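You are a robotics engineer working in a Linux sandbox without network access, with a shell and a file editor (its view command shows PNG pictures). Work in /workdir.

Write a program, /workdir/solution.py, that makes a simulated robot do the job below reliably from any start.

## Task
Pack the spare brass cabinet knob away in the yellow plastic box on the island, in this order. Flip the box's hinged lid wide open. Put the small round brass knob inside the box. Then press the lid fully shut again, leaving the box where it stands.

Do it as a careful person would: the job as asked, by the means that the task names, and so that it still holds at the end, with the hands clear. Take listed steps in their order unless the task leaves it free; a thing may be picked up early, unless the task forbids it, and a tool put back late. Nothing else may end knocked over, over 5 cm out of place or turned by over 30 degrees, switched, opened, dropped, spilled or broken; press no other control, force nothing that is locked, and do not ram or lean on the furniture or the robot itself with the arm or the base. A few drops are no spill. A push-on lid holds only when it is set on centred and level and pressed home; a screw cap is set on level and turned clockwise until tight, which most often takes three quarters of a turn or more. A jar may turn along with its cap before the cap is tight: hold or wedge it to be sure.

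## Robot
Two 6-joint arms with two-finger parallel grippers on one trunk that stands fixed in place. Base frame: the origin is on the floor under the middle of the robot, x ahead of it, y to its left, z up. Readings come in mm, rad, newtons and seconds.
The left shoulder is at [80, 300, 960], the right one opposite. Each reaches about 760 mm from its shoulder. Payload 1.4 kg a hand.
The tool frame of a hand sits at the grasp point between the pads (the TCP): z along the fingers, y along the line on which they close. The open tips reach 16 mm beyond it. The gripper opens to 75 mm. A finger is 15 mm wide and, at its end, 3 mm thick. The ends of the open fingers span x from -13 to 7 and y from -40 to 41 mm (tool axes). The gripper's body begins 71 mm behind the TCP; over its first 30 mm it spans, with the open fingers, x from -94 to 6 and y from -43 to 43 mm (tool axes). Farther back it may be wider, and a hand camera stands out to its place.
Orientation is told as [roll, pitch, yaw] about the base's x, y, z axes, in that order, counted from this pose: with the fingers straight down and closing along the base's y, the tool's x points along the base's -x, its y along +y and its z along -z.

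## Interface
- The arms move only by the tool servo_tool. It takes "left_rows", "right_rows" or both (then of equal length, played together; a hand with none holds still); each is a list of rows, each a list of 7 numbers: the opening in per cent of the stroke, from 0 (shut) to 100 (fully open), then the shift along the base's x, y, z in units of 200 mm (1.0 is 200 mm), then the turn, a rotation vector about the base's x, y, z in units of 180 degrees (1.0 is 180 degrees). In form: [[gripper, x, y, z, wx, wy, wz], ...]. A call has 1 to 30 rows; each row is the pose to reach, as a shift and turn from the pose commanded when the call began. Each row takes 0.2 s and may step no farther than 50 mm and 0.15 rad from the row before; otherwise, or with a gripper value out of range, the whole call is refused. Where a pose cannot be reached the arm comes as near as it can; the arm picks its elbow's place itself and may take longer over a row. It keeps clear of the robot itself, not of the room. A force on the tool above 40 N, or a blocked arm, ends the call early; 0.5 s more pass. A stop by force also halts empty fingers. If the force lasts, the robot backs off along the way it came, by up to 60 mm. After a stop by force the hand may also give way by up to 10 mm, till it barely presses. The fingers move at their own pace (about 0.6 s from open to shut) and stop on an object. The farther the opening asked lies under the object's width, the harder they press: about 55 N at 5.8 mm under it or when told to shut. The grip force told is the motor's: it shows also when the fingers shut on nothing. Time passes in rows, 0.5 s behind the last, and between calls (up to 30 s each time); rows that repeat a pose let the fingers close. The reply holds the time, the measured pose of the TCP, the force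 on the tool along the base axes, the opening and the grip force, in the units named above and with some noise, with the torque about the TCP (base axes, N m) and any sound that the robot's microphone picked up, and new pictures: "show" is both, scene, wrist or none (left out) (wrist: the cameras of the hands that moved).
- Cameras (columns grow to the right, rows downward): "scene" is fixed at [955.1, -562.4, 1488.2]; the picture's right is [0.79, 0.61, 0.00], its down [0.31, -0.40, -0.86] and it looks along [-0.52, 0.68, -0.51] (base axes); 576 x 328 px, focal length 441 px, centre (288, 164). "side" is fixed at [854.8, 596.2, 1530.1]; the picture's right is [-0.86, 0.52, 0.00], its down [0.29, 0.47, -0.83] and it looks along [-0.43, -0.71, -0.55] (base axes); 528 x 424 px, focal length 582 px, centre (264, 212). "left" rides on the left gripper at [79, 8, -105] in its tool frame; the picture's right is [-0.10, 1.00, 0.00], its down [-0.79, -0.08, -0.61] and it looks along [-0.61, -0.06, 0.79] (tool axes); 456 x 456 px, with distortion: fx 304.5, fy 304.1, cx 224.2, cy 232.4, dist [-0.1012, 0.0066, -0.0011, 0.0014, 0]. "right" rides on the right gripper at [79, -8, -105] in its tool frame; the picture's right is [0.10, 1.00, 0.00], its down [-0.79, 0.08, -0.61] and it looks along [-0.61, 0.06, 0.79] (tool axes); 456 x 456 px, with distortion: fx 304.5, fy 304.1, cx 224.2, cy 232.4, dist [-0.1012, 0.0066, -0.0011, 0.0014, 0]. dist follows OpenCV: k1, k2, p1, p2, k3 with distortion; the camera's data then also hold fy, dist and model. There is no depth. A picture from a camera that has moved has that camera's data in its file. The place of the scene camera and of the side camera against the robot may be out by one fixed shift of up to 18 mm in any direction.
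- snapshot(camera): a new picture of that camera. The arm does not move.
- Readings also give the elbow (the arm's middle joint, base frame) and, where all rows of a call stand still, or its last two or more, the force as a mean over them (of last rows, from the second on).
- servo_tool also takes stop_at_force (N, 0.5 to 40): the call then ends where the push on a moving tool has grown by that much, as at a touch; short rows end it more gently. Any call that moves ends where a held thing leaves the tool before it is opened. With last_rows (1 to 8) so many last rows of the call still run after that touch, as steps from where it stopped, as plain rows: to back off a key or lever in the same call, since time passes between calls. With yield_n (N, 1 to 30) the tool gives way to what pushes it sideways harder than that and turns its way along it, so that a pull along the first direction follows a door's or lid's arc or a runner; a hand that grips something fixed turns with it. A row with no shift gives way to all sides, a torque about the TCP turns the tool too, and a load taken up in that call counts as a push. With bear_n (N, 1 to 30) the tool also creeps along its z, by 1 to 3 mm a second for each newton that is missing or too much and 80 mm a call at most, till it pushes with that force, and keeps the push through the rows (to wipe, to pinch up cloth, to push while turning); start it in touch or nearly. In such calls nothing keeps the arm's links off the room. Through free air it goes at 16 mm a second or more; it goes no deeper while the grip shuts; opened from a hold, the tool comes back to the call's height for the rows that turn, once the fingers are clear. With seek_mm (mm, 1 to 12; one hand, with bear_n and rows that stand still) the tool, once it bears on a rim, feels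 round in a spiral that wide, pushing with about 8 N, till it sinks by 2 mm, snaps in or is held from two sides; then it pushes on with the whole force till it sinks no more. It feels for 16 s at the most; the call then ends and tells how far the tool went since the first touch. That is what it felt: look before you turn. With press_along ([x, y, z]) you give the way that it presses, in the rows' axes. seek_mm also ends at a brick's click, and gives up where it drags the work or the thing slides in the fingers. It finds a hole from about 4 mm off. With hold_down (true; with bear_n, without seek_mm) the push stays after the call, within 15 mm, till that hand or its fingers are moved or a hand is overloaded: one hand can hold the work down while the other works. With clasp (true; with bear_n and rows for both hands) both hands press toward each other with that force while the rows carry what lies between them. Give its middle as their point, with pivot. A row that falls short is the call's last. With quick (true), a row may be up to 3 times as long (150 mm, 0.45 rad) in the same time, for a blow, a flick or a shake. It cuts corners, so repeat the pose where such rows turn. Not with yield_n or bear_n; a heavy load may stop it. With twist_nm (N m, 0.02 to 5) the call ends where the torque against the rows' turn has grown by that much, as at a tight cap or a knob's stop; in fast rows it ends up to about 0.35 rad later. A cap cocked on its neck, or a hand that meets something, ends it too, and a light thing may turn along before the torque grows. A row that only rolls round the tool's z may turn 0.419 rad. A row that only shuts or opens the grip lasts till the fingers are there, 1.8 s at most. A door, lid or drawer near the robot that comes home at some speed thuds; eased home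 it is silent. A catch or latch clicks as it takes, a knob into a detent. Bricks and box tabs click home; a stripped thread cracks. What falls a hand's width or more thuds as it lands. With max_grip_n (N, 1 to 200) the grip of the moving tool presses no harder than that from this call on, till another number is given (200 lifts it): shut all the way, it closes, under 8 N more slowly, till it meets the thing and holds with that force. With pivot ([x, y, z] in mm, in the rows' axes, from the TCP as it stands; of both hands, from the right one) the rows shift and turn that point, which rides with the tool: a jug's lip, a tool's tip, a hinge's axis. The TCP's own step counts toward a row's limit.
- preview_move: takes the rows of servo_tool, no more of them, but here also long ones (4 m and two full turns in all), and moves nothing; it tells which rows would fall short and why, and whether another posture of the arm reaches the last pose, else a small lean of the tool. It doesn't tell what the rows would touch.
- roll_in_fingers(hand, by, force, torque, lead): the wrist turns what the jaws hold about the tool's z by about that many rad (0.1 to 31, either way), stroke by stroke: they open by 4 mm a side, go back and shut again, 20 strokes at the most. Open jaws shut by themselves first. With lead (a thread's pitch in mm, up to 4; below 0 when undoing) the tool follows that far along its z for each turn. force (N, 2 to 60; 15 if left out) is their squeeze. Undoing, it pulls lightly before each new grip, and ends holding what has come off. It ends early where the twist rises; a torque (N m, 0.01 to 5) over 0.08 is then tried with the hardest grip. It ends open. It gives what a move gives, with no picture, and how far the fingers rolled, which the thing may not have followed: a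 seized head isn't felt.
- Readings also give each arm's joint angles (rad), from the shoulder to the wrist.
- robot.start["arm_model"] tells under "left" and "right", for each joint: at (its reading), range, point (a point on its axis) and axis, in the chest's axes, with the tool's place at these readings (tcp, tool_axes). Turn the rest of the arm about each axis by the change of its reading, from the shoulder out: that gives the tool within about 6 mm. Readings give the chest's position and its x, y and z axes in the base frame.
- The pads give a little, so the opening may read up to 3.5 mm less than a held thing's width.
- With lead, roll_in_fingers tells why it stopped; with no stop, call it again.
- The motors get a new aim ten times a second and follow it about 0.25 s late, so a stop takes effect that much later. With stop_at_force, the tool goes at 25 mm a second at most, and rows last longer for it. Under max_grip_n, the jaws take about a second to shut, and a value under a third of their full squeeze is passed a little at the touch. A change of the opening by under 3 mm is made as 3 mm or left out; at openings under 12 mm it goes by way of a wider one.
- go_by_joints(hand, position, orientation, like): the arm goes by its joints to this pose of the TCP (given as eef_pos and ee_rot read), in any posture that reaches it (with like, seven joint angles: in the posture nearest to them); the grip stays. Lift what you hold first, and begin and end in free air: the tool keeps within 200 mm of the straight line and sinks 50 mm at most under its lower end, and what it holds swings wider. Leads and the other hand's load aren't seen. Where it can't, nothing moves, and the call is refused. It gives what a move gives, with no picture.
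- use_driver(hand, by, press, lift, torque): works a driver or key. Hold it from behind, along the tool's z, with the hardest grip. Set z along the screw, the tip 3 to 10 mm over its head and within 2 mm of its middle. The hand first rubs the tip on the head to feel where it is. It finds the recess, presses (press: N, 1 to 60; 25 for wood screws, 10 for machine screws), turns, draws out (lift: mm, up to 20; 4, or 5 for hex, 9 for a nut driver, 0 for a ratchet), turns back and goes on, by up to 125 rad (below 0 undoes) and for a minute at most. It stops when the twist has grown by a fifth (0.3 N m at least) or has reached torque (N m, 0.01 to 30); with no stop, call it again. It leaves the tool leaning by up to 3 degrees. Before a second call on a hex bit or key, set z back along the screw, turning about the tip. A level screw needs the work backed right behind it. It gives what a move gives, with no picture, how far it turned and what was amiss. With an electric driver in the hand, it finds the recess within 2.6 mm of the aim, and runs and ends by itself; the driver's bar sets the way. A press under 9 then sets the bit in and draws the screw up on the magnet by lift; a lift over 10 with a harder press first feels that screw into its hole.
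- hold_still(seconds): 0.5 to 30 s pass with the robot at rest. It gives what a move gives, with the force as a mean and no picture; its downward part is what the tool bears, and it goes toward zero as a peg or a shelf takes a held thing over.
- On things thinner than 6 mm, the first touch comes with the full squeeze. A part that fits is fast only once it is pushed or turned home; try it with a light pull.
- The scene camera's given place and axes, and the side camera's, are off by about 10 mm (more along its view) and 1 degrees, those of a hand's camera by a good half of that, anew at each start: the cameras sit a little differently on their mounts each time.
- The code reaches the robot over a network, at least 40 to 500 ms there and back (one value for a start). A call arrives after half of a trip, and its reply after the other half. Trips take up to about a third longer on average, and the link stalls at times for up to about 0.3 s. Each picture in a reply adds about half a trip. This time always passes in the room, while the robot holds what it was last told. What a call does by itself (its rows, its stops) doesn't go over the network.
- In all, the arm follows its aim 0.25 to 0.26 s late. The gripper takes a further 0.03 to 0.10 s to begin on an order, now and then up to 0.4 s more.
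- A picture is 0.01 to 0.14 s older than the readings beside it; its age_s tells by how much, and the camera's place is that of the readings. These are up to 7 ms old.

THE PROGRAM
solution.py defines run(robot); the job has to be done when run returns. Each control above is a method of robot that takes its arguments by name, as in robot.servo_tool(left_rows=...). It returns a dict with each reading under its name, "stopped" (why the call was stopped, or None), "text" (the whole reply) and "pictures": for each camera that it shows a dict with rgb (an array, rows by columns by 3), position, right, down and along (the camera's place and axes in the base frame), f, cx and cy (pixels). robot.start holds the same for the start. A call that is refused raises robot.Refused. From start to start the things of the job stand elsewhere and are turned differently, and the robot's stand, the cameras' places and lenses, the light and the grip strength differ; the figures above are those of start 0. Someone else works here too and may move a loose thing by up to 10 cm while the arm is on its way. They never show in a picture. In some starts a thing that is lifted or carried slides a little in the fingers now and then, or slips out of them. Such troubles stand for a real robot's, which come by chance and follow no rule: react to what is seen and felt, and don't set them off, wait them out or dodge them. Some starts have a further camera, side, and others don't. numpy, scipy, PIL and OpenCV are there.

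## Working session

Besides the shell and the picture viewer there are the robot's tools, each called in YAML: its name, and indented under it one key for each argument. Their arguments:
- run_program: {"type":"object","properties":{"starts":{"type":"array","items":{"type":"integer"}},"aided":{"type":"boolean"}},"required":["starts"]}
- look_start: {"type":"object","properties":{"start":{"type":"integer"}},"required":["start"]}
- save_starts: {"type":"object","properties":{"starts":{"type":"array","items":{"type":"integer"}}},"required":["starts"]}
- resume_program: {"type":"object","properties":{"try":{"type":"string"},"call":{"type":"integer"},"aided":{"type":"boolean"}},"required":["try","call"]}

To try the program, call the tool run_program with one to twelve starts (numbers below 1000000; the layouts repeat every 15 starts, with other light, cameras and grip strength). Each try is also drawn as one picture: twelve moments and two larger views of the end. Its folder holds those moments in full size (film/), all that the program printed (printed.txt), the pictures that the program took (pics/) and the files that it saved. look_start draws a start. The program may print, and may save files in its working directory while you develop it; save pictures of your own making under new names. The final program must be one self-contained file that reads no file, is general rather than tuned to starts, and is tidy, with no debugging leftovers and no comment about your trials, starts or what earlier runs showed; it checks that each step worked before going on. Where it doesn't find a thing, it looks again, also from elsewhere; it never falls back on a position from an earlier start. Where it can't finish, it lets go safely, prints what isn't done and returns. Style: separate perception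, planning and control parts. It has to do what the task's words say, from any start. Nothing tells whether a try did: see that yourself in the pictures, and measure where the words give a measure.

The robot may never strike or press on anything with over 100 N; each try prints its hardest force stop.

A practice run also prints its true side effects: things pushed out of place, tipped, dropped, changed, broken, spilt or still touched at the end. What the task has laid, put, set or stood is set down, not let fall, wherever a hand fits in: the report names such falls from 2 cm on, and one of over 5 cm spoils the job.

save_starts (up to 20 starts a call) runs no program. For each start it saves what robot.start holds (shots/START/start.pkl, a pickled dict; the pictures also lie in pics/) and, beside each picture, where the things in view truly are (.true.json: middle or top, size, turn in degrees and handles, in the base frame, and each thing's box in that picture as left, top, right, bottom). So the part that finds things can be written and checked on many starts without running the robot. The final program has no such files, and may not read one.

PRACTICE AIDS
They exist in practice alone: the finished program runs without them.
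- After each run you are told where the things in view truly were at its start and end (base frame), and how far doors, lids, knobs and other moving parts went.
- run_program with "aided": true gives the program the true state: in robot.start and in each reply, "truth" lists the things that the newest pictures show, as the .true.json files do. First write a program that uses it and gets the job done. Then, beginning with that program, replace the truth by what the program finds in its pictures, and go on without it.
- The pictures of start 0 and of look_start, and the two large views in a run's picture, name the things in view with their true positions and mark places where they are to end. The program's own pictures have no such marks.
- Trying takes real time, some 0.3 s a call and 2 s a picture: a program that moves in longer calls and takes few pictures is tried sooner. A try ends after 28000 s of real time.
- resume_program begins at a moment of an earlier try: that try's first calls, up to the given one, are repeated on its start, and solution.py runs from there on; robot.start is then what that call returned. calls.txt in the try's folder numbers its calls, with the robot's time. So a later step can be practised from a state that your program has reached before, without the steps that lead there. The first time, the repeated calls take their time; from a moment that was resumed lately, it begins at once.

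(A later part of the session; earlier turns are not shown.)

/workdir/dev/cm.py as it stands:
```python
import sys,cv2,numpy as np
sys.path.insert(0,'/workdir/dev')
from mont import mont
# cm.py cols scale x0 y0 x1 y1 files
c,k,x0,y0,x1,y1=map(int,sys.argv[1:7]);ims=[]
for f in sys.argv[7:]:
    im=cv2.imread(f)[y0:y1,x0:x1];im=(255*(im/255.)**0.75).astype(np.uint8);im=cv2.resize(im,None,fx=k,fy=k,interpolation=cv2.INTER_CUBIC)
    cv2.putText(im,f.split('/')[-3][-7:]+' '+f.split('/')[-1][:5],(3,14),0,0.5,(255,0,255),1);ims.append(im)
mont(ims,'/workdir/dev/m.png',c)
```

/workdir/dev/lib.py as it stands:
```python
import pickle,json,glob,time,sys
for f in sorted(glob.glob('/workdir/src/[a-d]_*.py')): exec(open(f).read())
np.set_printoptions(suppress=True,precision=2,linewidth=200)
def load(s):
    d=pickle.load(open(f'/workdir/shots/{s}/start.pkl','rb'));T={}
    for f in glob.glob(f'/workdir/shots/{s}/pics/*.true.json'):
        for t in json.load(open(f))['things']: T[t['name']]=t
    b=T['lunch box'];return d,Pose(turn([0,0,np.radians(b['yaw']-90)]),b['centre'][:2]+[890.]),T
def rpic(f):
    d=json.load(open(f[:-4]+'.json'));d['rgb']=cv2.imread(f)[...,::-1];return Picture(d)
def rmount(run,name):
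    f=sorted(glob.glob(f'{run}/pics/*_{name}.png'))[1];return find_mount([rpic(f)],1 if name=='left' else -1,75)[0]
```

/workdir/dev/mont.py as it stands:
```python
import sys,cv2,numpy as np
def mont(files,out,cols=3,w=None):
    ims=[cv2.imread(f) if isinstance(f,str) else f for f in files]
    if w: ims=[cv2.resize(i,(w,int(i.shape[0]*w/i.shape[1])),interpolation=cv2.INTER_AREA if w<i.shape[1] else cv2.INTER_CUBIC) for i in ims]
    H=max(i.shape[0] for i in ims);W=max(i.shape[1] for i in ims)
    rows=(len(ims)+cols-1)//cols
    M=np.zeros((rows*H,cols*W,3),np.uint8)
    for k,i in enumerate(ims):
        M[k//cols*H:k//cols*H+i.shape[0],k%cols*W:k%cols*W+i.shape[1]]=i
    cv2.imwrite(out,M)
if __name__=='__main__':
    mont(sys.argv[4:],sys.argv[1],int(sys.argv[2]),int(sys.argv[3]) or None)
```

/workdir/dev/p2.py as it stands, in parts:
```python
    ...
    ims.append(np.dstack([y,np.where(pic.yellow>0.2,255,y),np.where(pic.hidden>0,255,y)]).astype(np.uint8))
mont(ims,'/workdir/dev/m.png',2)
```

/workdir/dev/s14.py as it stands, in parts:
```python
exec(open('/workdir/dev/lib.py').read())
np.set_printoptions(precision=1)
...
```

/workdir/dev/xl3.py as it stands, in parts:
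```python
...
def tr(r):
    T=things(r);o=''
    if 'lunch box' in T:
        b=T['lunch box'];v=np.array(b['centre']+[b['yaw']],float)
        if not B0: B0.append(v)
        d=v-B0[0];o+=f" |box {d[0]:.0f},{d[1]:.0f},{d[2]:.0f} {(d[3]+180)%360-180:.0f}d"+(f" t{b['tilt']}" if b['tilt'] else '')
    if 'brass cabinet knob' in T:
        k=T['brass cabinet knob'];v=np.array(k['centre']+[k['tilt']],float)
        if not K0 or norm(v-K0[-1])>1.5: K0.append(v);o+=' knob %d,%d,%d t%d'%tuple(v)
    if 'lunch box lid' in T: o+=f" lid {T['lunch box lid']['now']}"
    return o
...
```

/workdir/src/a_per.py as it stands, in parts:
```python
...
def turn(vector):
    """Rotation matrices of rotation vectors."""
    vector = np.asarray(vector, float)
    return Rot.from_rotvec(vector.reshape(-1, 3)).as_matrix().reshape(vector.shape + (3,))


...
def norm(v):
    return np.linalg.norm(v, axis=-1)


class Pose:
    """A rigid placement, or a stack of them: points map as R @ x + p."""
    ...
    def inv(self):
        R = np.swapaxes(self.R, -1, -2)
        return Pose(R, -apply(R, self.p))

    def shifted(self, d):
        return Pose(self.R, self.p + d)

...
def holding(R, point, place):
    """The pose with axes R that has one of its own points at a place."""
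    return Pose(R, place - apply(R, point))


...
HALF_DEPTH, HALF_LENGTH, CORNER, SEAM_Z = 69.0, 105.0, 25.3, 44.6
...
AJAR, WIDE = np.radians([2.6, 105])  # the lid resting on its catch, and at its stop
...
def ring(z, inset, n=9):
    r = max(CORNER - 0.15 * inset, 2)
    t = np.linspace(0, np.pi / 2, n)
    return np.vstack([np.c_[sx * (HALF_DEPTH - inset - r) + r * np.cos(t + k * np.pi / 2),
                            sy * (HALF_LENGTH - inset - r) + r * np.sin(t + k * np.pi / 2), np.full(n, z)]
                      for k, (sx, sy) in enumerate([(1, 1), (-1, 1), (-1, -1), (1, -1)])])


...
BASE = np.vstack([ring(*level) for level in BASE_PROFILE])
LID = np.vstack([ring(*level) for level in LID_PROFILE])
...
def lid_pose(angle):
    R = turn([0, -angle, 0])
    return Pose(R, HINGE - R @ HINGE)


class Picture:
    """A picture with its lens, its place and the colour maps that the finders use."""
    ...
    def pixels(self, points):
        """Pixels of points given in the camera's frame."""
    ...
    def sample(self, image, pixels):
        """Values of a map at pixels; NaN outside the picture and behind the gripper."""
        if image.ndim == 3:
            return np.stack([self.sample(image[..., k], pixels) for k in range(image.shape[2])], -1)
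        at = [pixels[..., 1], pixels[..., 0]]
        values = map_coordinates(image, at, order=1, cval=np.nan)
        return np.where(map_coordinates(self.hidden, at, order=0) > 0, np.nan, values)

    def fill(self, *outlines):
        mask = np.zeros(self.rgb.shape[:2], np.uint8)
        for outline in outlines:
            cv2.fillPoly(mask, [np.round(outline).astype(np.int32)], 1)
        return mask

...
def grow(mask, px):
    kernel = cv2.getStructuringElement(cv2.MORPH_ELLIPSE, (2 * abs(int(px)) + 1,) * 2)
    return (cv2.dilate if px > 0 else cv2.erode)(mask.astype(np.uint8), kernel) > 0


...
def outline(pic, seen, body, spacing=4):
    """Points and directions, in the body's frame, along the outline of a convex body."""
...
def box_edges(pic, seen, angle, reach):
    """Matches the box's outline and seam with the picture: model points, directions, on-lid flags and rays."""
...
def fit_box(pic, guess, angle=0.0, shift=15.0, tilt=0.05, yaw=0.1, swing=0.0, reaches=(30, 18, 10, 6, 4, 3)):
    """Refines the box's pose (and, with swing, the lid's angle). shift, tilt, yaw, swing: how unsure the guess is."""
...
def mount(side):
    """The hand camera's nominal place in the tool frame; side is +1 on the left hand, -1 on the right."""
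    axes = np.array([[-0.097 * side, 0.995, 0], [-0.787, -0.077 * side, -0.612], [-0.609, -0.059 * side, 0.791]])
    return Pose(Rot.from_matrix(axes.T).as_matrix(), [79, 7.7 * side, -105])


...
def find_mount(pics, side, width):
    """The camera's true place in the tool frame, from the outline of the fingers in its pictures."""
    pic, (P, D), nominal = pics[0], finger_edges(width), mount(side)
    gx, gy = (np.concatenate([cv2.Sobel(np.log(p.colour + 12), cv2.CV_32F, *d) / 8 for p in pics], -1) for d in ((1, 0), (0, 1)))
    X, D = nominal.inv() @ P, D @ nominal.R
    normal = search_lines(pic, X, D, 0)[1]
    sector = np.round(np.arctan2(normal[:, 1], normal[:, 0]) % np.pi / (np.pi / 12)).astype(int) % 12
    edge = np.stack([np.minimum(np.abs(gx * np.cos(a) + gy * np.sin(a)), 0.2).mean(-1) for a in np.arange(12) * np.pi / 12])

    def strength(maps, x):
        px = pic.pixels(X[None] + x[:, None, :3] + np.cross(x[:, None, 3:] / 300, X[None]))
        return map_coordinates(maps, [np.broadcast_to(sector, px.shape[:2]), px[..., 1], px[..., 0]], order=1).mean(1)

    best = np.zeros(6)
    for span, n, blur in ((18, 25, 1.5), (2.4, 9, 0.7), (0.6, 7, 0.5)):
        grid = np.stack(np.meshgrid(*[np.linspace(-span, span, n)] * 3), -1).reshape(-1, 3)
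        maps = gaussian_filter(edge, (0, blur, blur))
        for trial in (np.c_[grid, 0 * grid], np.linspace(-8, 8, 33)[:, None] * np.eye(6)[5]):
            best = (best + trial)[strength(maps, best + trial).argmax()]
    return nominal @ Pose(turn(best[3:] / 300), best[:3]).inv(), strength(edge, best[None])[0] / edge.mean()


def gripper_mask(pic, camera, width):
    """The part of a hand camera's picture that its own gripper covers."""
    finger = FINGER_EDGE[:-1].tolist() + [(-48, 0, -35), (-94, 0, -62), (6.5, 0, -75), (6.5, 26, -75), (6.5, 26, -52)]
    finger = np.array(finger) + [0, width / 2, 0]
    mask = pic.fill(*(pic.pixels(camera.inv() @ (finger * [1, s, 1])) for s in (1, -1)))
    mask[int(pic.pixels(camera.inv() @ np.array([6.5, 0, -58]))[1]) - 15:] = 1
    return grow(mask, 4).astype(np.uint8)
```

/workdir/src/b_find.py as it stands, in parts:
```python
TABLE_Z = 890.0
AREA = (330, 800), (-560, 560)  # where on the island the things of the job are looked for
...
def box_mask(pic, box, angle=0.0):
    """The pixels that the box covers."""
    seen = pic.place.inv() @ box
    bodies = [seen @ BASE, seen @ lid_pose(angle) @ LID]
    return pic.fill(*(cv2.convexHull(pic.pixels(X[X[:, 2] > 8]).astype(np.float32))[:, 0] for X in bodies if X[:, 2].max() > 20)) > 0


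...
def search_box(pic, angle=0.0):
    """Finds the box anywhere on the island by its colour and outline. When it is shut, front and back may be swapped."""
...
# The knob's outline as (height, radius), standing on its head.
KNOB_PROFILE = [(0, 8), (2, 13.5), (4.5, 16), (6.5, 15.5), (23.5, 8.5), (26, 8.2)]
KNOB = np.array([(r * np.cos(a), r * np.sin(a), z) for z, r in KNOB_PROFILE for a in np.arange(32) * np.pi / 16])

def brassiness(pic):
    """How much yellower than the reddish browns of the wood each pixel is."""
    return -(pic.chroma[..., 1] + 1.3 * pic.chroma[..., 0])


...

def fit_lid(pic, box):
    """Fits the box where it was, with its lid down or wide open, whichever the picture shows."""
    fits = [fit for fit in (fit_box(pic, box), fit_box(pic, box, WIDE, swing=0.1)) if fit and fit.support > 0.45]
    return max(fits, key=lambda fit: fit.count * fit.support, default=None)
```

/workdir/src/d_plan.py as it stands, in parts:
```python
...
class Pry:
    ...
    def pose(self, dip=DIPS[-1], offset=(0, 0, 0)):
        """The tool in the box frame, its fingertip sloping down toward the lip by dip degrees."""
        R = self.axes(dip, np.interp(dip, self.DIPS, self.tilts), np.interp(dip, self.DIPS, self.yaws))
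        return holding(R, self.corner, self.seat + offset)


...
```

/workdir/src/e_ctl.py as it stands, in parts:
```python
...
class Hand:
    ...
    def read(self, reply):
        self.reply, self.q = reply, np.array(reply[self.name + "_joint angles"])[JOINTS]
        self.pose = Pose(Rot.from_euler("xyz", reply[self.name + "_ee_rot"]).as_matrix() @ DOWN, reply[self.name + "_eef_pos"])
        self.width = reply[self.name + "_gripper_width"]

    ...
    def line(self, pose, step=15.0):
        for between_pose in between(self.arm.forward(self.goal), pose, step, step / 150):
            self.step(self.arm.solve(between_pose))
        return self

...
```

View /workdir/runs/047_start6/film.png

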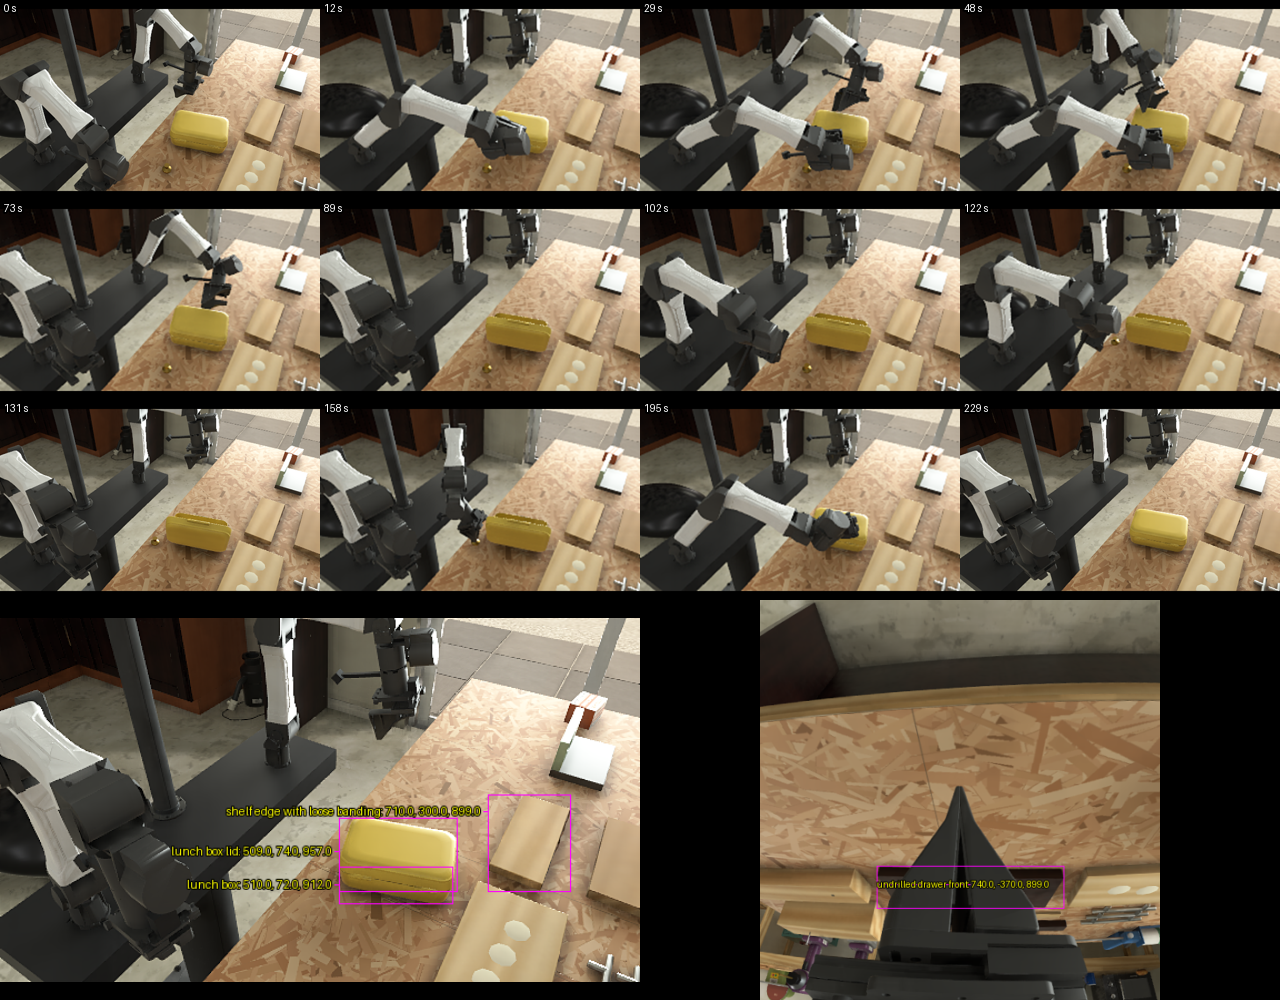

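```bash
cd /workdir && head -c 1900 runs/047_start6/printed.txt; echo; sed -n 45,70p runs/047_start6/calls.txt | cut -c1-150; ls runs/047_start6/pics/*.png | xargs -n1 basename | tr '\n' ' '
```

```text
== get_ready 2.2
box [508.2  68.4 890. ] 107.54 0.37 0.0
== find_box 2.2
knob [(0.44, array([ 490., -140.,  890.])), (0.16, array([692., 558., 890.]))]
== ready_knob 2.2
unlatch left 1 [49. 49. 49. 49. 49. 49. 49.] [9. 9. 9. 9. 9. 9. 9.] room 0.36 spare 59 lead 65 gap 40 w 44.0 skew 0 cl 1.4 W [-6
pinned [ 0.3 -0.2 -3.2]  |box 0,0,0 0d knob 486,-128,903 t0 lid -0.0
  miss [ 1.2  1.5 -1.3]  |box 1,0,0 0d lid 0.0
pried 17 3.79  |box -5,7,0 1d lid 2.5
plan_opening left r 2.14 room 0.40 spare 38 clear 39 low 42 tilt 70 z [-0.9  0.  -0.3] y [ 0.3 -0.  -0.9] at [-115.2    0.   148. ]
lid 0.0 4.66  |box -5,7,0 1d lid 2.6
  lifted  |box -5,6,0 1d lid 10.6
  swung  |box -5,6,0 1d lid 105.0
  fit l 0.64 145 [-2.5 -5.  -0.7] [-0.   1.4 -0.4] 105.1
lid 105.12 0.04  |box -5,6,0 1d lid 105.0
== open_lid 83.8
pack right r 2.99 room 0.32 spare 50 clear 21 low 49 tilt 38 z [ 0.6 -0.2 -0.8] y [0.4 0.9 0. ] at [-188.8   83.3    0. ]
  fit r 0.64 240 [12.9 -2.9 -5.6] [-1.2 -0.4 -0.2] 105.0
  knob fit 0.57 0.57 [ 486.5 -133.5  899.6] 0.99 24.61
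  knob fit 0.61 0.61 [ 486.3 -125.3  895.3] 1.0 26.07
  knob fit 0.91 0.91 [ 485.6 -125.7  894.6] 0.99 27.12
  at knob 1.88 [-1.3  1.2 18.8]  |box -5,6,0 1d lid 104.8
  knob fit 0.44 0.44 [ 485.9 -133.2  895.2] 0.99 37.61
  at knob 7.4 [-0.1  7.  -2. ]  |box -5,6,0 1d lid 105.0
  knob fit 0.44 0.44 [ 486.  -131.7  895.8] 0.99 34.99
  at knob 1.54 [-1.2 -1.9  0.6]  |box -5,6,0 1d lid 105.0
  grip 15.4  |box -5,6,0 1d lid 105.0
place r 1.90 room 0.49 spare 35 clear 23 low 54 tilt 36 z [ 0.2 -0.5 -0.8] y [ 0.9  0.4 -0. ] at [ 0. 28.  3.]
pack_knob: stopped in row 7 (right hand): the held thing left the tool; the commanded pose is now the measured one
  failed  |box -5,6,0 1d knob 386,-46,903 t0 lid 105.0
box [510.2  68.4 890. ] 105.1 1.0 1.83
knob [(0.37, array([394., -66., 890.])), (0.14, array([692., 556., 890.]))]
pack left r 2.95 room 0.44 spare 4
45 94.7 s snapshot
46 101.9 s servo_tool
47 104.0 s servo_tool
48 104.1 s snapshot
49 106.0 s servo_tool
50 106.0 s snapshot
51 108.3 s servo_tool
52 109.5 s servo_tool
53 110.7 s servo_tool
54 110.8 s snapshot
55 112.3 s servo_tool
56 112.3 s snapshot
57 113.6 s servo_tool
58 114.8 s servo_tool
59 114.9 s snapshot
60 117.2 s servo_tool
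61 119.2 s servo_tool
62 122.1 s servo_tool
63 124.2 s servo_tool
64 129.3 s servo_tool
65 130.1 s go_by_joints
66 130.1 s snapshot
67 131.2 s snapshot
68 137.1 s servo_tool
69 137.1 s snapshot
70 142.3 s servo_tool
000_left.png 000_right.png 000_scene.png 000_side.png 002_left.png 003_right.png 004_scene.png 005_scene.png 008_right.png 018_left.png 025_left.png 033_left.png 039_left.png 044_left.png 046_left.png 054_left.png 059_right.png 063_right.png 065_right.png 070_right.png 072_right.png 076_right.png 085_scene.png 086_scene.png 088_left.png 091_left.png 093_left.png 096_left.png 102_left.png 106_left.png 113_left.png 116_left.png 120_right.png 126_left.png 135_left.png 
```

```bash
cd /workdir && cat > dev/p4.py <<'EOF'
exec(open('/workdir/dev/lib.py').read())
sys.path.insert(0,'/workdir/dev')
from mont import mont
ims=[]
for s in range(15):
    d,box,T=load(s);pic=Picture(d['pictures']['side']);F=search_box(pic)
    pic.place=pic.place.shifted(box.p-F.pose.p)
    y,x=np.meshgrid(np.arange(560,-560,-3.),np.arange(900,200,-3.))
    im=np.nan_to_num(pic.sample(pic.rgb.astype(float),pic.pixels(pic.place.inv()@np.stack([x,y,890+0*x],-1))))[...,::-1].astype(np.uint8).copy()
    for xx in (300,400,500): cv2.line(im,(0,int((900-xx)/3)),(400,int((900-xx)/3)),(255,0,0),1)
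    P=box@ring(0,0);cv2.polylines(im,[np.c_[(560-P[:,1])/3,(900-P[:,0])/3].astype(np.int32)],True,(0,0,255))
    P=box@lid_pose(WIDE)@LID;cv2.polylines(im,[cv2.convexHull(np.c_[(560-P[:,1])/3,(900-P[:,0])/3].astype(np.int32))],True,(0,255,0))
    K=T['brass cabinet knob']['centre'];cv2.circle(im,(int((560-K[1])/3),int((900-K[0])/3)),6,(255,0,255),1)
    cv2.putText(im,str(s),(3,18),0,0.7,(255,255,0),2);ims.append(im)
mont(ims,'/workdir/dev/m.png',4)
EOF
python dev/p4.py
```

```text
(no output)
```

View /workdir/dev/m.png

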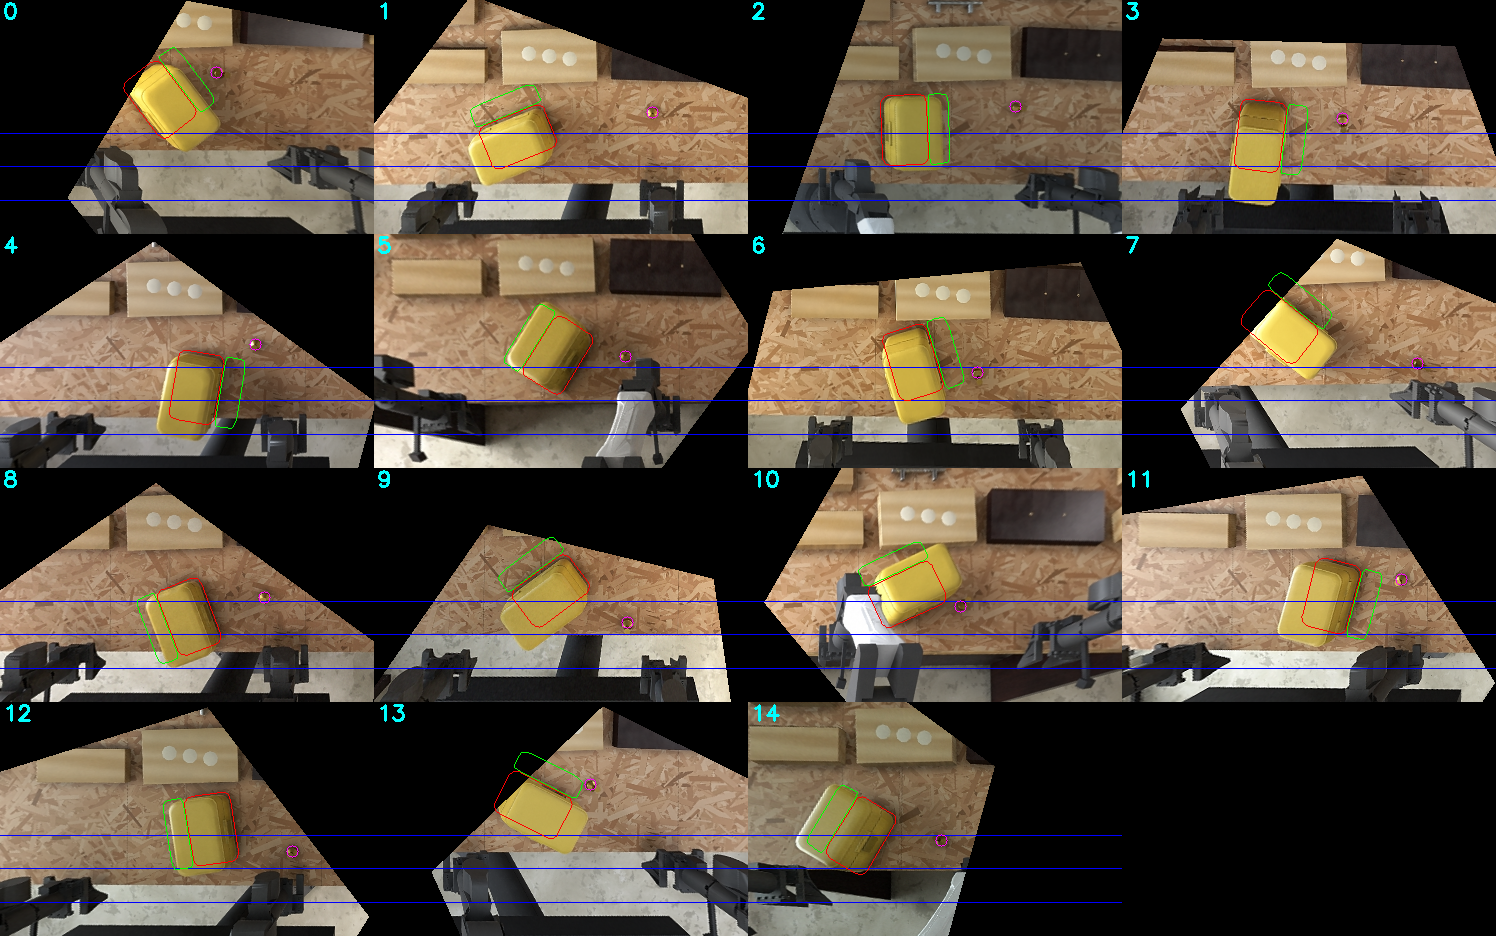

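```bash
cd /workdir && ls runs/047_start8/pics/*.png | xargs -n1 basename | tr '\n' ' '; S=runs/047_start6/pics; E=runs/047_start8/pics; python dev/cm.py 4 1 0 0 456 400 $S/063_right.png $S/070_right.png $S/072_right.png $S/102_left.png $S/106_left.png $S/113_left.png $S/116_left.png $S/135_left.png $(ls $E/*_[lr]*t.png | tail -6 | head -4)
```

```text
000_left.png 000_right.png 000_scene.png 000_side.png 002_left.png 003_right.png 004_scene.png 005_scene.png 008_left.png 016_right.png 023_right.png 031_right.png 037_right.png 041_right.png 049_right.png 056_right.png 062_right.png 067_right.png 073_right.png 080_right.png 083_right.png 085_right.png 087_right.png 091_right.png 093_right.png 098_right.png 105_right.png 109_left.png 115_right.png 125_right.png 
```

View /workdir/dev/m.png

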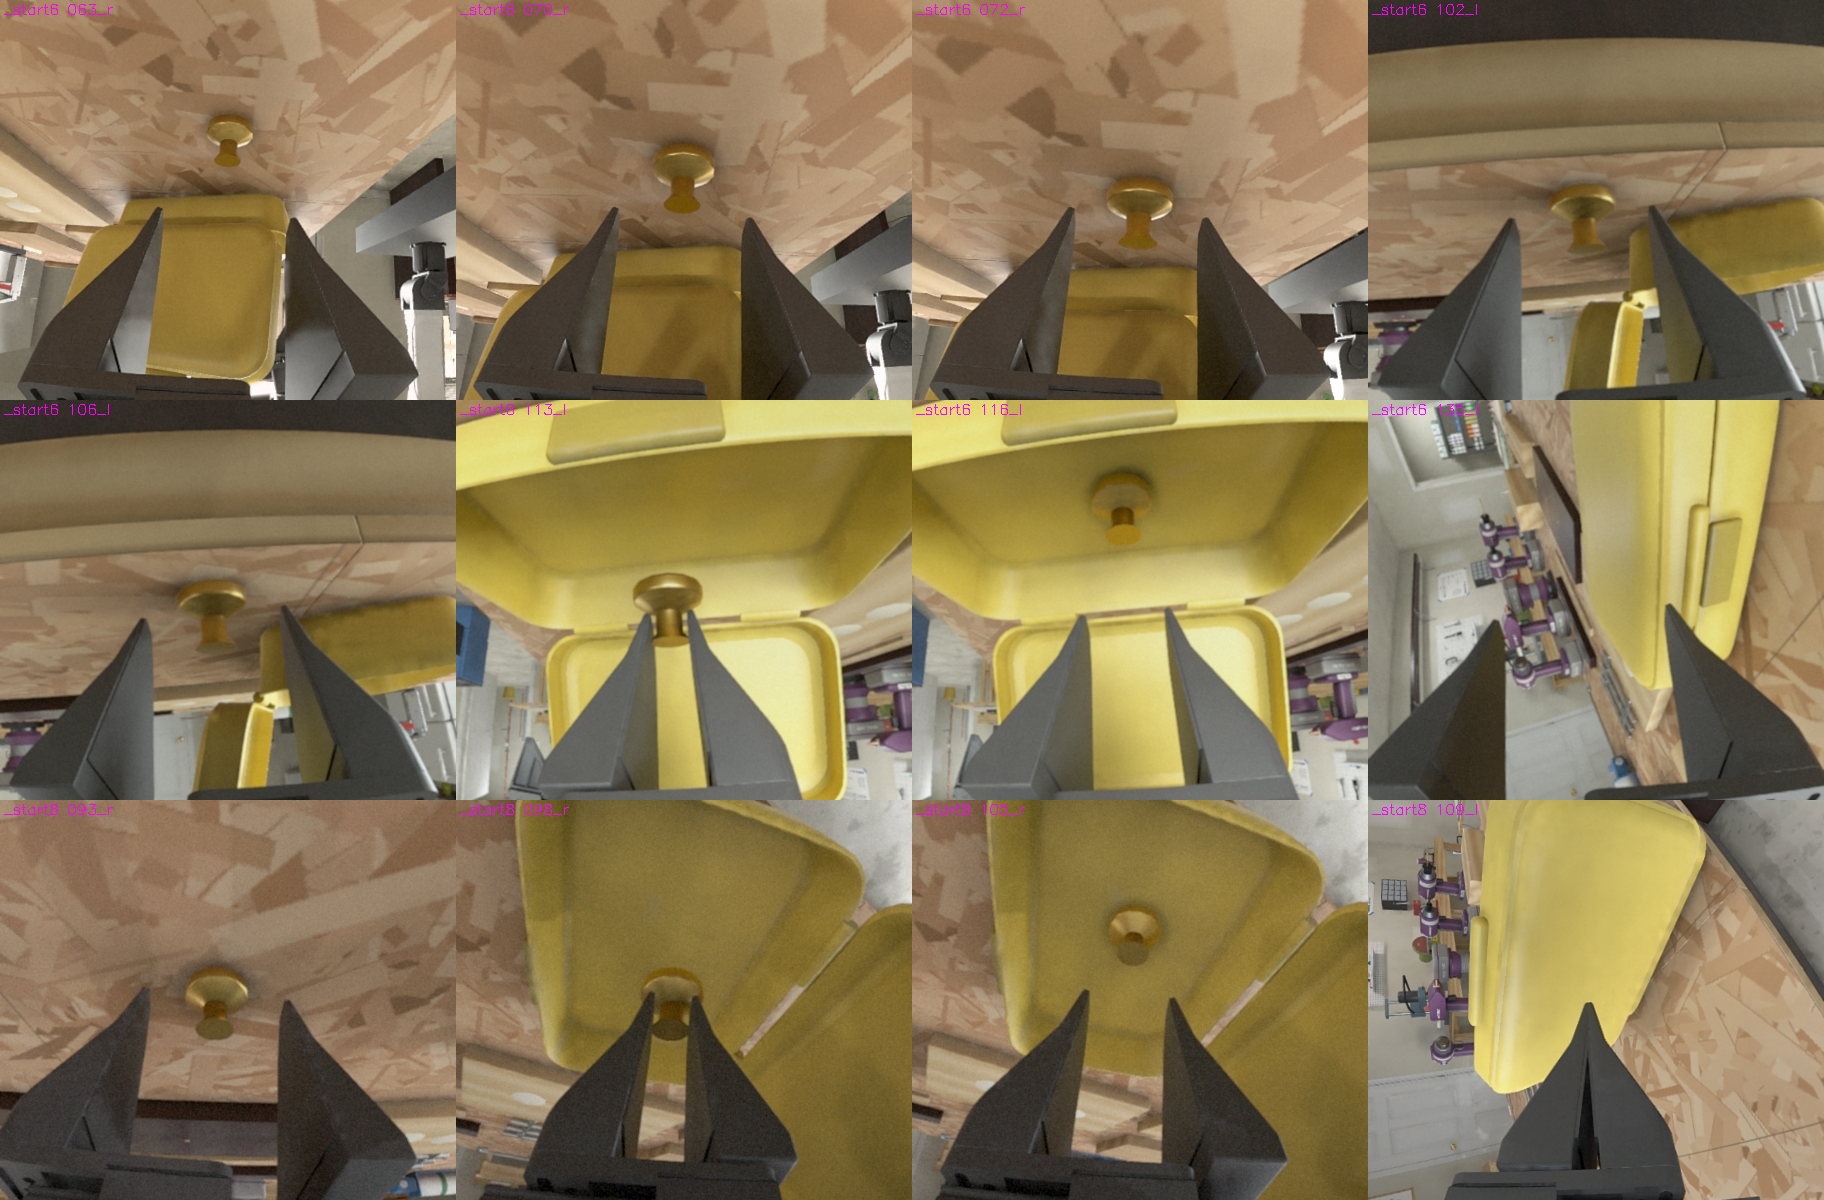

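```bash
cd /workdir && python - <<'EOF'
s=open('src/b_find.py').read()
a=s.index('def brassiness');b=s.index('def fit_lid')
s=s[:a]+'''def brassiness(pic, box, angle, inside):
    """How brass-like each pixel is: yellower than the island's wood or, inside the box, redder than its plastic."""
    if inside:
        opening = pic.fill(pic.pixels(pic.place.inv() @ box @ ring(SEAM_Z, 4)))
        return np.where(opening > 0, 2.5 * pic.chroma[..., 0], np.nan)
    margin = 4 * pic.f[0] / norm(box.p - pic.place.p) + 1
    return np.where(grow(box_mask(pic, box, angle), margin), np.nan, -(pic.chroma[..., 1] + 1.3 * pic.chroma[..., 0]))


def search_knob(pic, brass, level):
    """The likeliest places of the knob on a level surface, with their strength, best first."""
    xs, ys = (np.arange(low, high, 2.0) for low, high in AREA)
    places = np.stack(np.meshgrid(xs, ys, [level + 9], indexing="ij"), -1)[:, :, 0]
    X = pic.place.inv() @ places
    plan = pic.sample(brass, pic.pixels(X))
    seen = (np.isfinite(plan) & (X[..., 2] > 50)).astype(np.float32)
    plan = (np.nan_to_num(plan) * seen).astype(np.float32)

    def mean(kernel, least):
        share = cv2.filter2D(seen, -1, kernel / kernel.sum())
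        return np.where(share > least, cv2.filter2D(plan, -1, kernel / kernel.sum()) / np.maximum(share, 0.01), np.nan)

    u, v = np.meshgrid(*[np.arange(-44, 45, 2.0)] * 2)
    r, sector = np.hypot(u, v), np.round(np.arctan2(v, u) / (np.pi / 4)) % 8
    around = np.sort(np.nan_to_num([mean(1.0 * ((r > 28) & (r < 44) & (sector == k)), 0.4) for k in range(8)], nan=-9), 0)
    strength = np.nan_to_num(mean(1.0 * (r < 13), 0.6) - around[-2]) * (around[-3] > -9)
    peaks = np.argwhere((strength == cv2.dilate(strength, np.ones((31, 31)))) & (strength > 0.05))
    return sorted(((strength[i, j], places[i, j] - [0, 0, 9]) for i, j in peaks), key=lambda peak: -peak[0])


def knob_extents(pic, brass, place):
    """Directions in the picture, how far the brass patch at a place extends in each, and the knob's radius in pixels."""
    X = pic.place.inv() @ (place + [0, 0, 10])
    centre, radius = pic.pixels(X), 16 * pic.f[0] / max(X[2], 60)
    v, u = np.indices(brass.shape)
    off, brass = np.hypot(u - centre[0], v - centre[1]) / radius, np.where(pic.hidden > 0, np.nan, brass)
    near, around = (off < 0.8) & np.isfinite(brass), (off > 1.8) & (off < 3) & np.isfinite(brass)
    if near.sum() < 30 or around.sum() < 30:
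        return None
    ground, metal = np.median(brass[around]), np.percentile(brass[near], 70)
    mask = grow(grow((np.nan_to_num(brass, nan=-9) > ground + 0.45 * (metal - ground)) & (off < 2.2), -1), 1)
    count, labels = cv2.connectedComponents(grow(mask, 2).astype(np.uint8))
    if metal < ground + 0.15 or count < 2:
        return None
    pixels = np.argwhere(mask & (labels == 1 + np.bincount(labels[near], minlength=count)[1:].argmax()))[:, ::-1]
    directions = turn(np.arange(32)[:, None] * [0, 0, np.pi / 16])[:, :2, 0]
    extents = pixels @ directions.T
    free = np.isfinite(pic.sample(brass, pixels[extents.argmax(0)] + 3 * directions))
    return (directions[free], extents.max(0)[free] + 0.5, radius) if free.sum() >= 12 else None


def fit_knob(pic, brass, place):
    """The knob's pose from its outline in a close picture, given a rough place; None if it isn't there."""
    outline_seen = knob_extents(pic, brass, place)
    if outline_seen is None:
        return None
    directions, extents, radius = outline_seen

    def fit(pose, penalty):
        def moved(x):
            return Pose(turn(x[3:]) @ pose.R, pose.p + x[:3])

        def misses(x):
            model = (pic.pixels(pic.place.inv() @ moved(x) @ KNOB) @ directions.T).max(0)
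            return np.r_[(model - extents) * 16 / radius, x / [60, 60, 6, 0.05, 0.05, 0.5]]

        result = least_squares(misses, np.zeros(6), loss="soft_l1", x_scale=[1, 1, 1, 0.03, 0.03, 0.03], max_nfev=25)
        return result.cost / len(extents) + penalty, moved(result.x)

    fits = [fit(Pose(p=place), 0)]
    if fits[0][0] > 0.25:
        fits += [fit(Pose(turn([np.pi, 0, 0]), place + [0, 0, 26]), 0.2)]
        fits += [fit(holding(turn([0, 0, a]) @ turn([0, 1.95, 0]), [0, 0, 9], place + [0, 0, 13]), 0.2) for a in np.arange(6) * np.pi / 3]
    cost, pose = min(fits, key=lambda pair: pair[0])
    log('  knob fit', fits[0][0], cost, pose.p, pose.R[2, 2], len(extents))
    return pose if cost < 1.5 else None


def find_edge(pic):
    """The x of the island's front edge, where its reddish top begins; None if it isn't seen."""
    xs = np.arange(250.0, 560, 2)
    places = np.stack(np.meshgrid(xs, np.arange(-500, 500, 5), [TABLE_Z], indexing="ij"), -1)[:, :, 0]
    X = pic.place.inv() @ places
    red = np.where(X[..., 2] > 50, pic.sample(pic.chroma[..., 0] - 0.5 * pic.chroma[..., 1], pic.pixels(X)), np.nan)
    steps = np.stack([red[k:k + 8].mean(0) - red[k - 8:k].mean(0) for k in range(8, len(xs) - 8)])
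    strength = np.nansum(np.minimum(steps, 0.2), 1) / (np.isfinite(steps).sum(1) + 10)
    return xs[8 + strength.argmax()] if strength.max() > 0.08 else None


'''+s[b:]
open('src/b_find.py','w').write(s)
EOF
cat >> dev/lib.py <<'EOF'
def log(*a,**k): print(*[round(float(x),2) if isinstance(x,(float,np.floating)) else x for x in a])
def hpic(run,name,width):
    n=name.split('_')[1];M=rmount(run,n);pic=rpic(f'{run}/pics/{name}.png')
    pic.place=pic.place@mount(1 if n=='left' else -1).inv()@M;pic.hidden=gripper_mask(pic,M,width);return pic
EOF
cat > dev/p5.py <<'EOF'
exec(open('/workdir/dev/lib.py').read())
sys.path.insert(0,'/workdir/dev')
from mont import mont
ims=[];data=[]
S,E='runs/047_start6','runs/047_start8'
for run,names,ins in ((S,'063_right 065_right 070_right 072_right 076_right 093_left 096_left 102_left 106_left',0),(E,'083_right 085_right 087_right 091_right 093_right',0),(S,'116_left',1),(E,'105_right',1)):
    d,box,T=load(int(run.split('start')[1]));box=box.shifted([-5,6,0] if run==S else [-1,-5,0])
    for name in names.split():
        pic=hpic(run,name,35 if ins else 60);br=brassiness(pic,box,WIDE,ins);pk=search_knob(pic,br,893)
        print(name,[round(float(p[0]),2) for p in pk[:2]],end='')
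        if not pk: print();continue
        P=fit_knob(pic,br,pk[0][1])
        if not P: print();continue
        if not ins: data.append((pic,P,knob_extents(pic,br,pk[0][1])))
        px=pic.pixels(pic.place.inv()@P@KNOB);c=px.mean(0);k=2.5
        im=cv2.resize(cv2.getRectSubPix(pic.rgb[...,::-1].copy(),(110,110),tuple(map(float,c))),None,fx=k,fy=k,interpolation=cv2.INTER_CUBIC)
        cv2.polylines(im,[cv2.convexHull(((px-c+55)*k).astype(np.int32))],True,(255,0,0),1);ims.append(im)
mont(ims,'/workdir/dev/m.png',6)
def prof(x): return np.array([(r*np.cos(a),r*np.sin(a),z) for z,r in [(0,x[0]),(x[1],16),(x[2],x[3]),(26,x[4])] for a in np.arange(32)*np.pi/16])
def res(x):
    K=prof(x);o=[]
    for i,(pic,P,(D,e,r)) in enumerate(data):
        o.append(((pic.pixels(pic.place.inv()@(K+P.p+x[5+3*i:8+3*i]))@D.T).max(0)-e)*16/r)
    return np.concatenate(o)
r=least_squares(res,np.r_[10,3,7,15.5,8.3,np.zeros(3*len(data))],loss='soft_l1',f_scale=0.5);print(r.x[:5],np.std(r.fun));print(np.array([P.p for _,P,_ in data])+r.x[5:].reshape(-1,3))
for s in range(15):
    d,box,T=load(s);print(s,[find_edge(Picture(d['pictures'][c])) for c in ('scene','side')],end=';')
for run in (S,E): print(find_edge(hpic(run,'002_left',75)),find_edge(hpic(run,'003_right',75)))
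EOF
python dev/p5.py
```

```text
063_right [0.72, 0.48]  knob fit 0.47 0.47 [ 486.77 -129.06  896.58] 0.99 32
065_right [0.62, 0.07]  knob fit 0.38 0.38 [ 485.81 -125.44  894.06] 1.0 32
070_right [0.97, 0.08]  knob fit 0.45 0.45 [ 484.89 -125.05  892.83] 1.0 32
072_right [0.93, 0.52]  knob fit 0.31 0.31 [ 485.97 -120.76  890.81] 1.0 32
076_right [0.88, 0.54]  knob fit 0.27 0.27 [ 485.64 -120.88  891.76] 1.0 32
093_left [0.49, 0.16]  knob fit 0.3 0.3 [382.55 -50.77 894.17] 1.0 32
096_left [0.46, 0.41]  knob fit 0.18 0.18 [379.77 -51.29 894.09] 1.0 32
102_left [0.49, 0.39]  knob fit 0.17 0.17 [385.28 -50.23 891.08] 1.0 32
106_left [0.5, 0.35]  knob fit 0.15 0.15 [385.41 -49.2  891.45] 1.0 32
083_right [0.17, 0.06]
085_right [0.48, 0.1]  knob fit 0.05 0.05 [ 508.21 -236.77  892.31] 1.0 32
087_right [0.48, 0.11]  knob fit 0.04 0.04 [ 508.15 -232.67  892.16] 1.0 32
091_right [0.47, 0.07]  knob fit 0.08 0.08 [ 508.89 -233.2   891.46] 1.0 32
093_right [0.47, 0.12]  knob fit 0.09 0.09 [ 509.03 -232.72  889.97] 1.0 32
116_left [0.31, 0.18]  knob fit 0.23 0.23 [512.85  79.51 903.3 ] 1.0 32
105_right [0.24, 0.12]  knob fit 0.08 0.08 [428.35 -24.67 897.52] 1.0 32
[ 4.5  -1.07  2.41 16.62  9.19] 0.4903000560855686
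[[ 487.86 -109.36  886.98]
 [ 485.8  -110.3   882.2 ]
 [ 485.09 -110.18  885.79]
 [ 486.31 -104.96  885.99]
 [ 485.78 -104.27  886.51]
 [ 396.22  -50.01  884.05]
 [ 393.39  -50.51  888.33]
 [ 398.7   -49.45  887.81]
 [ 398.1   -48.47  888.29]
 [ 518.92 -239.89  879.68]
 [ 517.01 -233.44  880.74]
 [ 519.23 -234.09  882.12]
 [ 520.01 -233.84  881.93]]
0 [np.float64(462.0), np.float64(466.0)];1 [None, np.float64(348.0)];2 [np.float64(334.0), np.float64(350.0)];3 [np.float64(378.0), np.float64(362.0)];4 [np.float64(344.0), np.float64(348.0)];5 [None, None];6 [np.float64(362.0), np.float64(372.0)];7 [None, np.float64(454.0)];8 [np.float64(326.0), np.float64(352.0)];9 [np.float64(410.0), np.float64(420.0)];10 [None, None];11 [np.float64(344.0), np.float64(372.0)];12 [np.float64(424.0), np.float64(366.0)];13 [None, np.float64(460.0)];14 [np.float64(406.0), np.float64(402.0)];338.0 342.0
334.0 332.0
```

View /workdir/dev/m.png

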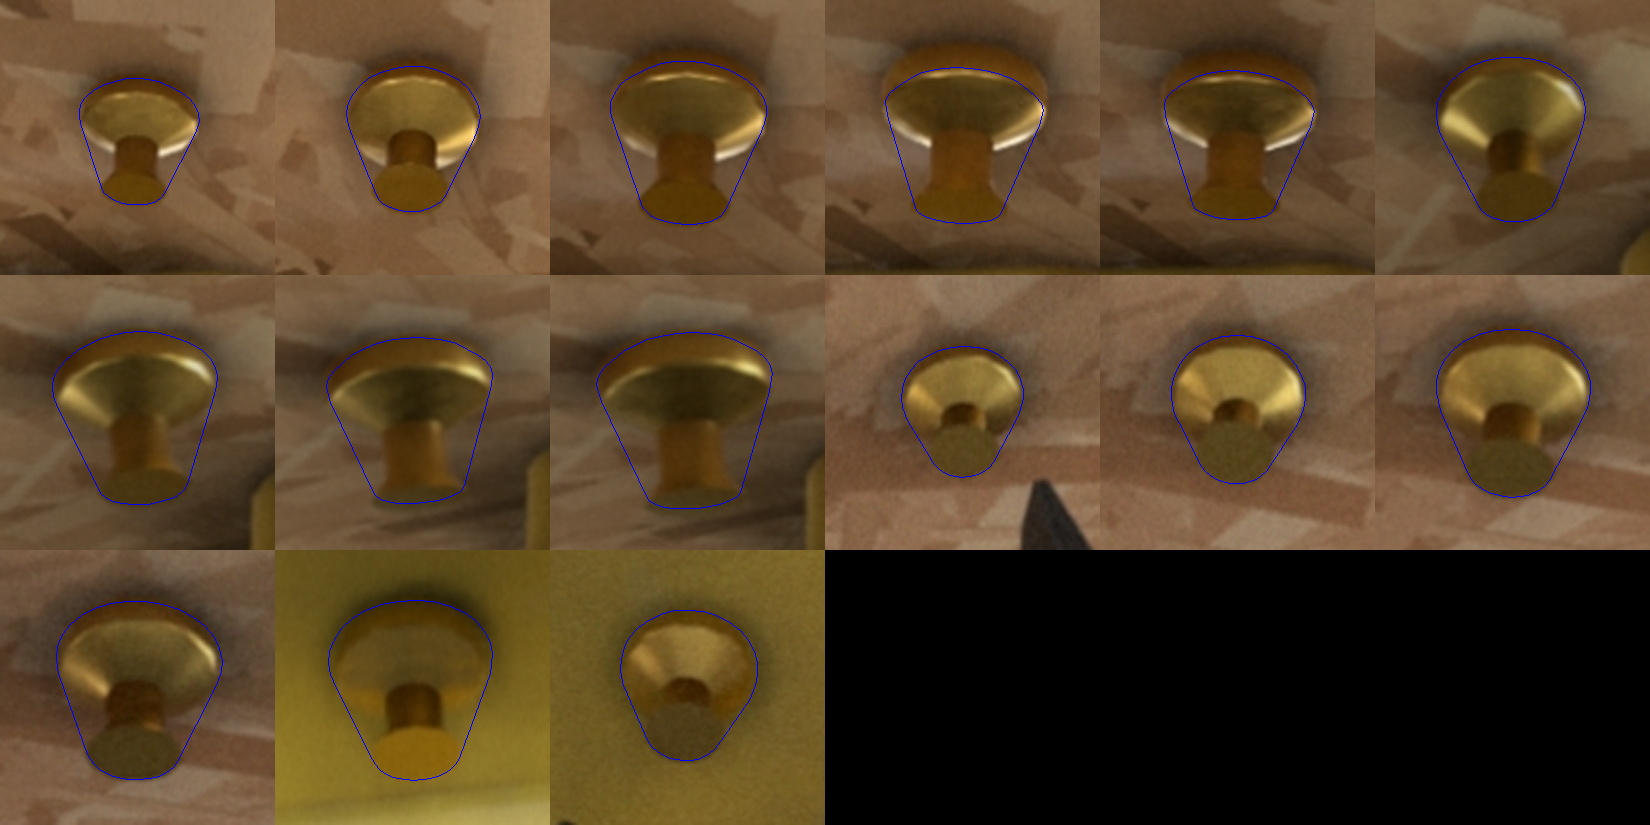

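```bash
cd /workdir && python - <<'EOF'
s=open('src/b_find.py').read()
s=s.replace("[(0, 8), (2, 13.5), (4.5, 16), (6.5, 15.5), (23.5, 8.5), (26, 8.2)]","[(0, 11), (1.5, 14.8), (4, 16), (6, 15.8), (26, 8.5)]")
s=s.replace("ground + 0.45 * (metal - ground))","ground + min(0.45 * (metal - ground), 0.2))")
open('src/b_find.py','w').write(s)
EOF
python dev/p5.py | head -16 | cut -c1-100; cat > dev/p6.py <<'EOF'
exec(open('/workdir/dev/lib.py').read())
sys.path.insert(0,'/workdir/dev')
from mont import mont
ims=[]
S,E='runs/047_start6','runs/047_start8'
for run,names in ((S,'054_left:75 059_right:60 113_left:16 120_right:0'),(E,'073_right:75 080_right:60 098_right:16 109_left:0')):
    d,box,T=load(int(run.split('start')[1]));box=box.shifted([-5,6,0] if run==S else [-1,-5,0])
    for name in names.split():
        name,w=name.split(':');pic=hpic(run,name,float(w));F=fit_box(pic,box,WIDE);im=pic.rgb[...,::-1].copy()
        seen=pic.place.inv()@F.pose;P,D,on,rays,tried=box_edges(pic,seen,WIDE,3)
        for pl,body in ((Pose(),BASE),(lid_pose(WIDE),LID)):
            for p in pic.pixels(seen@pl@outline(pic,seen@pl,body)[0]): cv2.circle(im,tuple(np.round(p).astype(int).tolist()),0,(255,0,0),-1)
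        for p in pic.pixels(rays*100): cv2.circle(im,tuple(np.round(p).astype(int).tolist()),1,(0,0,255),-1)
        print(name,F.support,F.count,len(P),tried);ims.append(im[:400])
mont(ims,'/workdir/dev/m.png',4)
EOF
python dev/p6.py
```

```text
063_right [0.72, 0.48]  knob fit 0.15 0.15 [ 486.56 -129.61  896.72] 1.0 32
065_right [0.62, 0.07]  knob fit 0.09 0.09 [ 485.3  -127.96  896.14] 1.0 32
070_right [0.97, 0.08]  knob fit 0.07 0.07 [ 484.72 -126.35  893.71] 1.0 32
072_right [0.93, 0.52]  knob fit 0.09 0.09 [ 485.77 -123.56  892.14] 1.0 31
076_right [0.88, 0.54]  knob fit 0.09 0.09 [ 485.62 -122.97  892.81] 1.0 30
093_left [0.49, 0.16]  knob fit 0.08 0.08 [382.16 -51.08 894.51] 1.0 32
096_left [0.46, 0.41]  knob fit 0.08 0.08 [381.78 -51.29 893.37] 1.0 32
102_left [0.49, 0.39]  knob fit 0.11 0.11 [388.37 -50.14 890.25] 1.0 32
106_left [0.5, 0.35]  knob fit 0.08 0.08 [387.81 -49.13 890.89] 1.0 32
083_right [0.17, 0.06]
085_right [0.48, 0.1]  knob fit 0.02 0.02 [ 509.   -236.96  891.36] 1.0 32
087_right [0.48, 0.11]  knob fit 0.02 0.02 [ 508.59 -232.77  891.49] 1.0 32
091_right [0.47, 0.07]  knob fit 0.03 0.03 [ 510.5  -233.28  889.87] 1.0 32
093_right [0.47, 0.12]  knob fit 0.03 0.03 [ 510.13 -232.9   888.98] 1.0 32
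116_left [0.31, 0.18]  knob fit 0.1 0.1 [513.5   76.81 901.08] 1.0 32
105_right [0.24, 0.12]  knob fit 0.04 0.04 [429.62 -24.05 895.48] 1.0 32
054_left 0.6415929203539823 145 161 225
059_right 0.6336898395721925 237 289 374
113_left 0.5655172413793104 164 194 288
120_right 0.8195121951219512 168 204 205
073_right 0.2248062015503876 58 61 256
080_right 0.6416666666666667 154 197 237
098_right 0.5 127 194 253
109_left 0.7480916030534351 98 103 133
```

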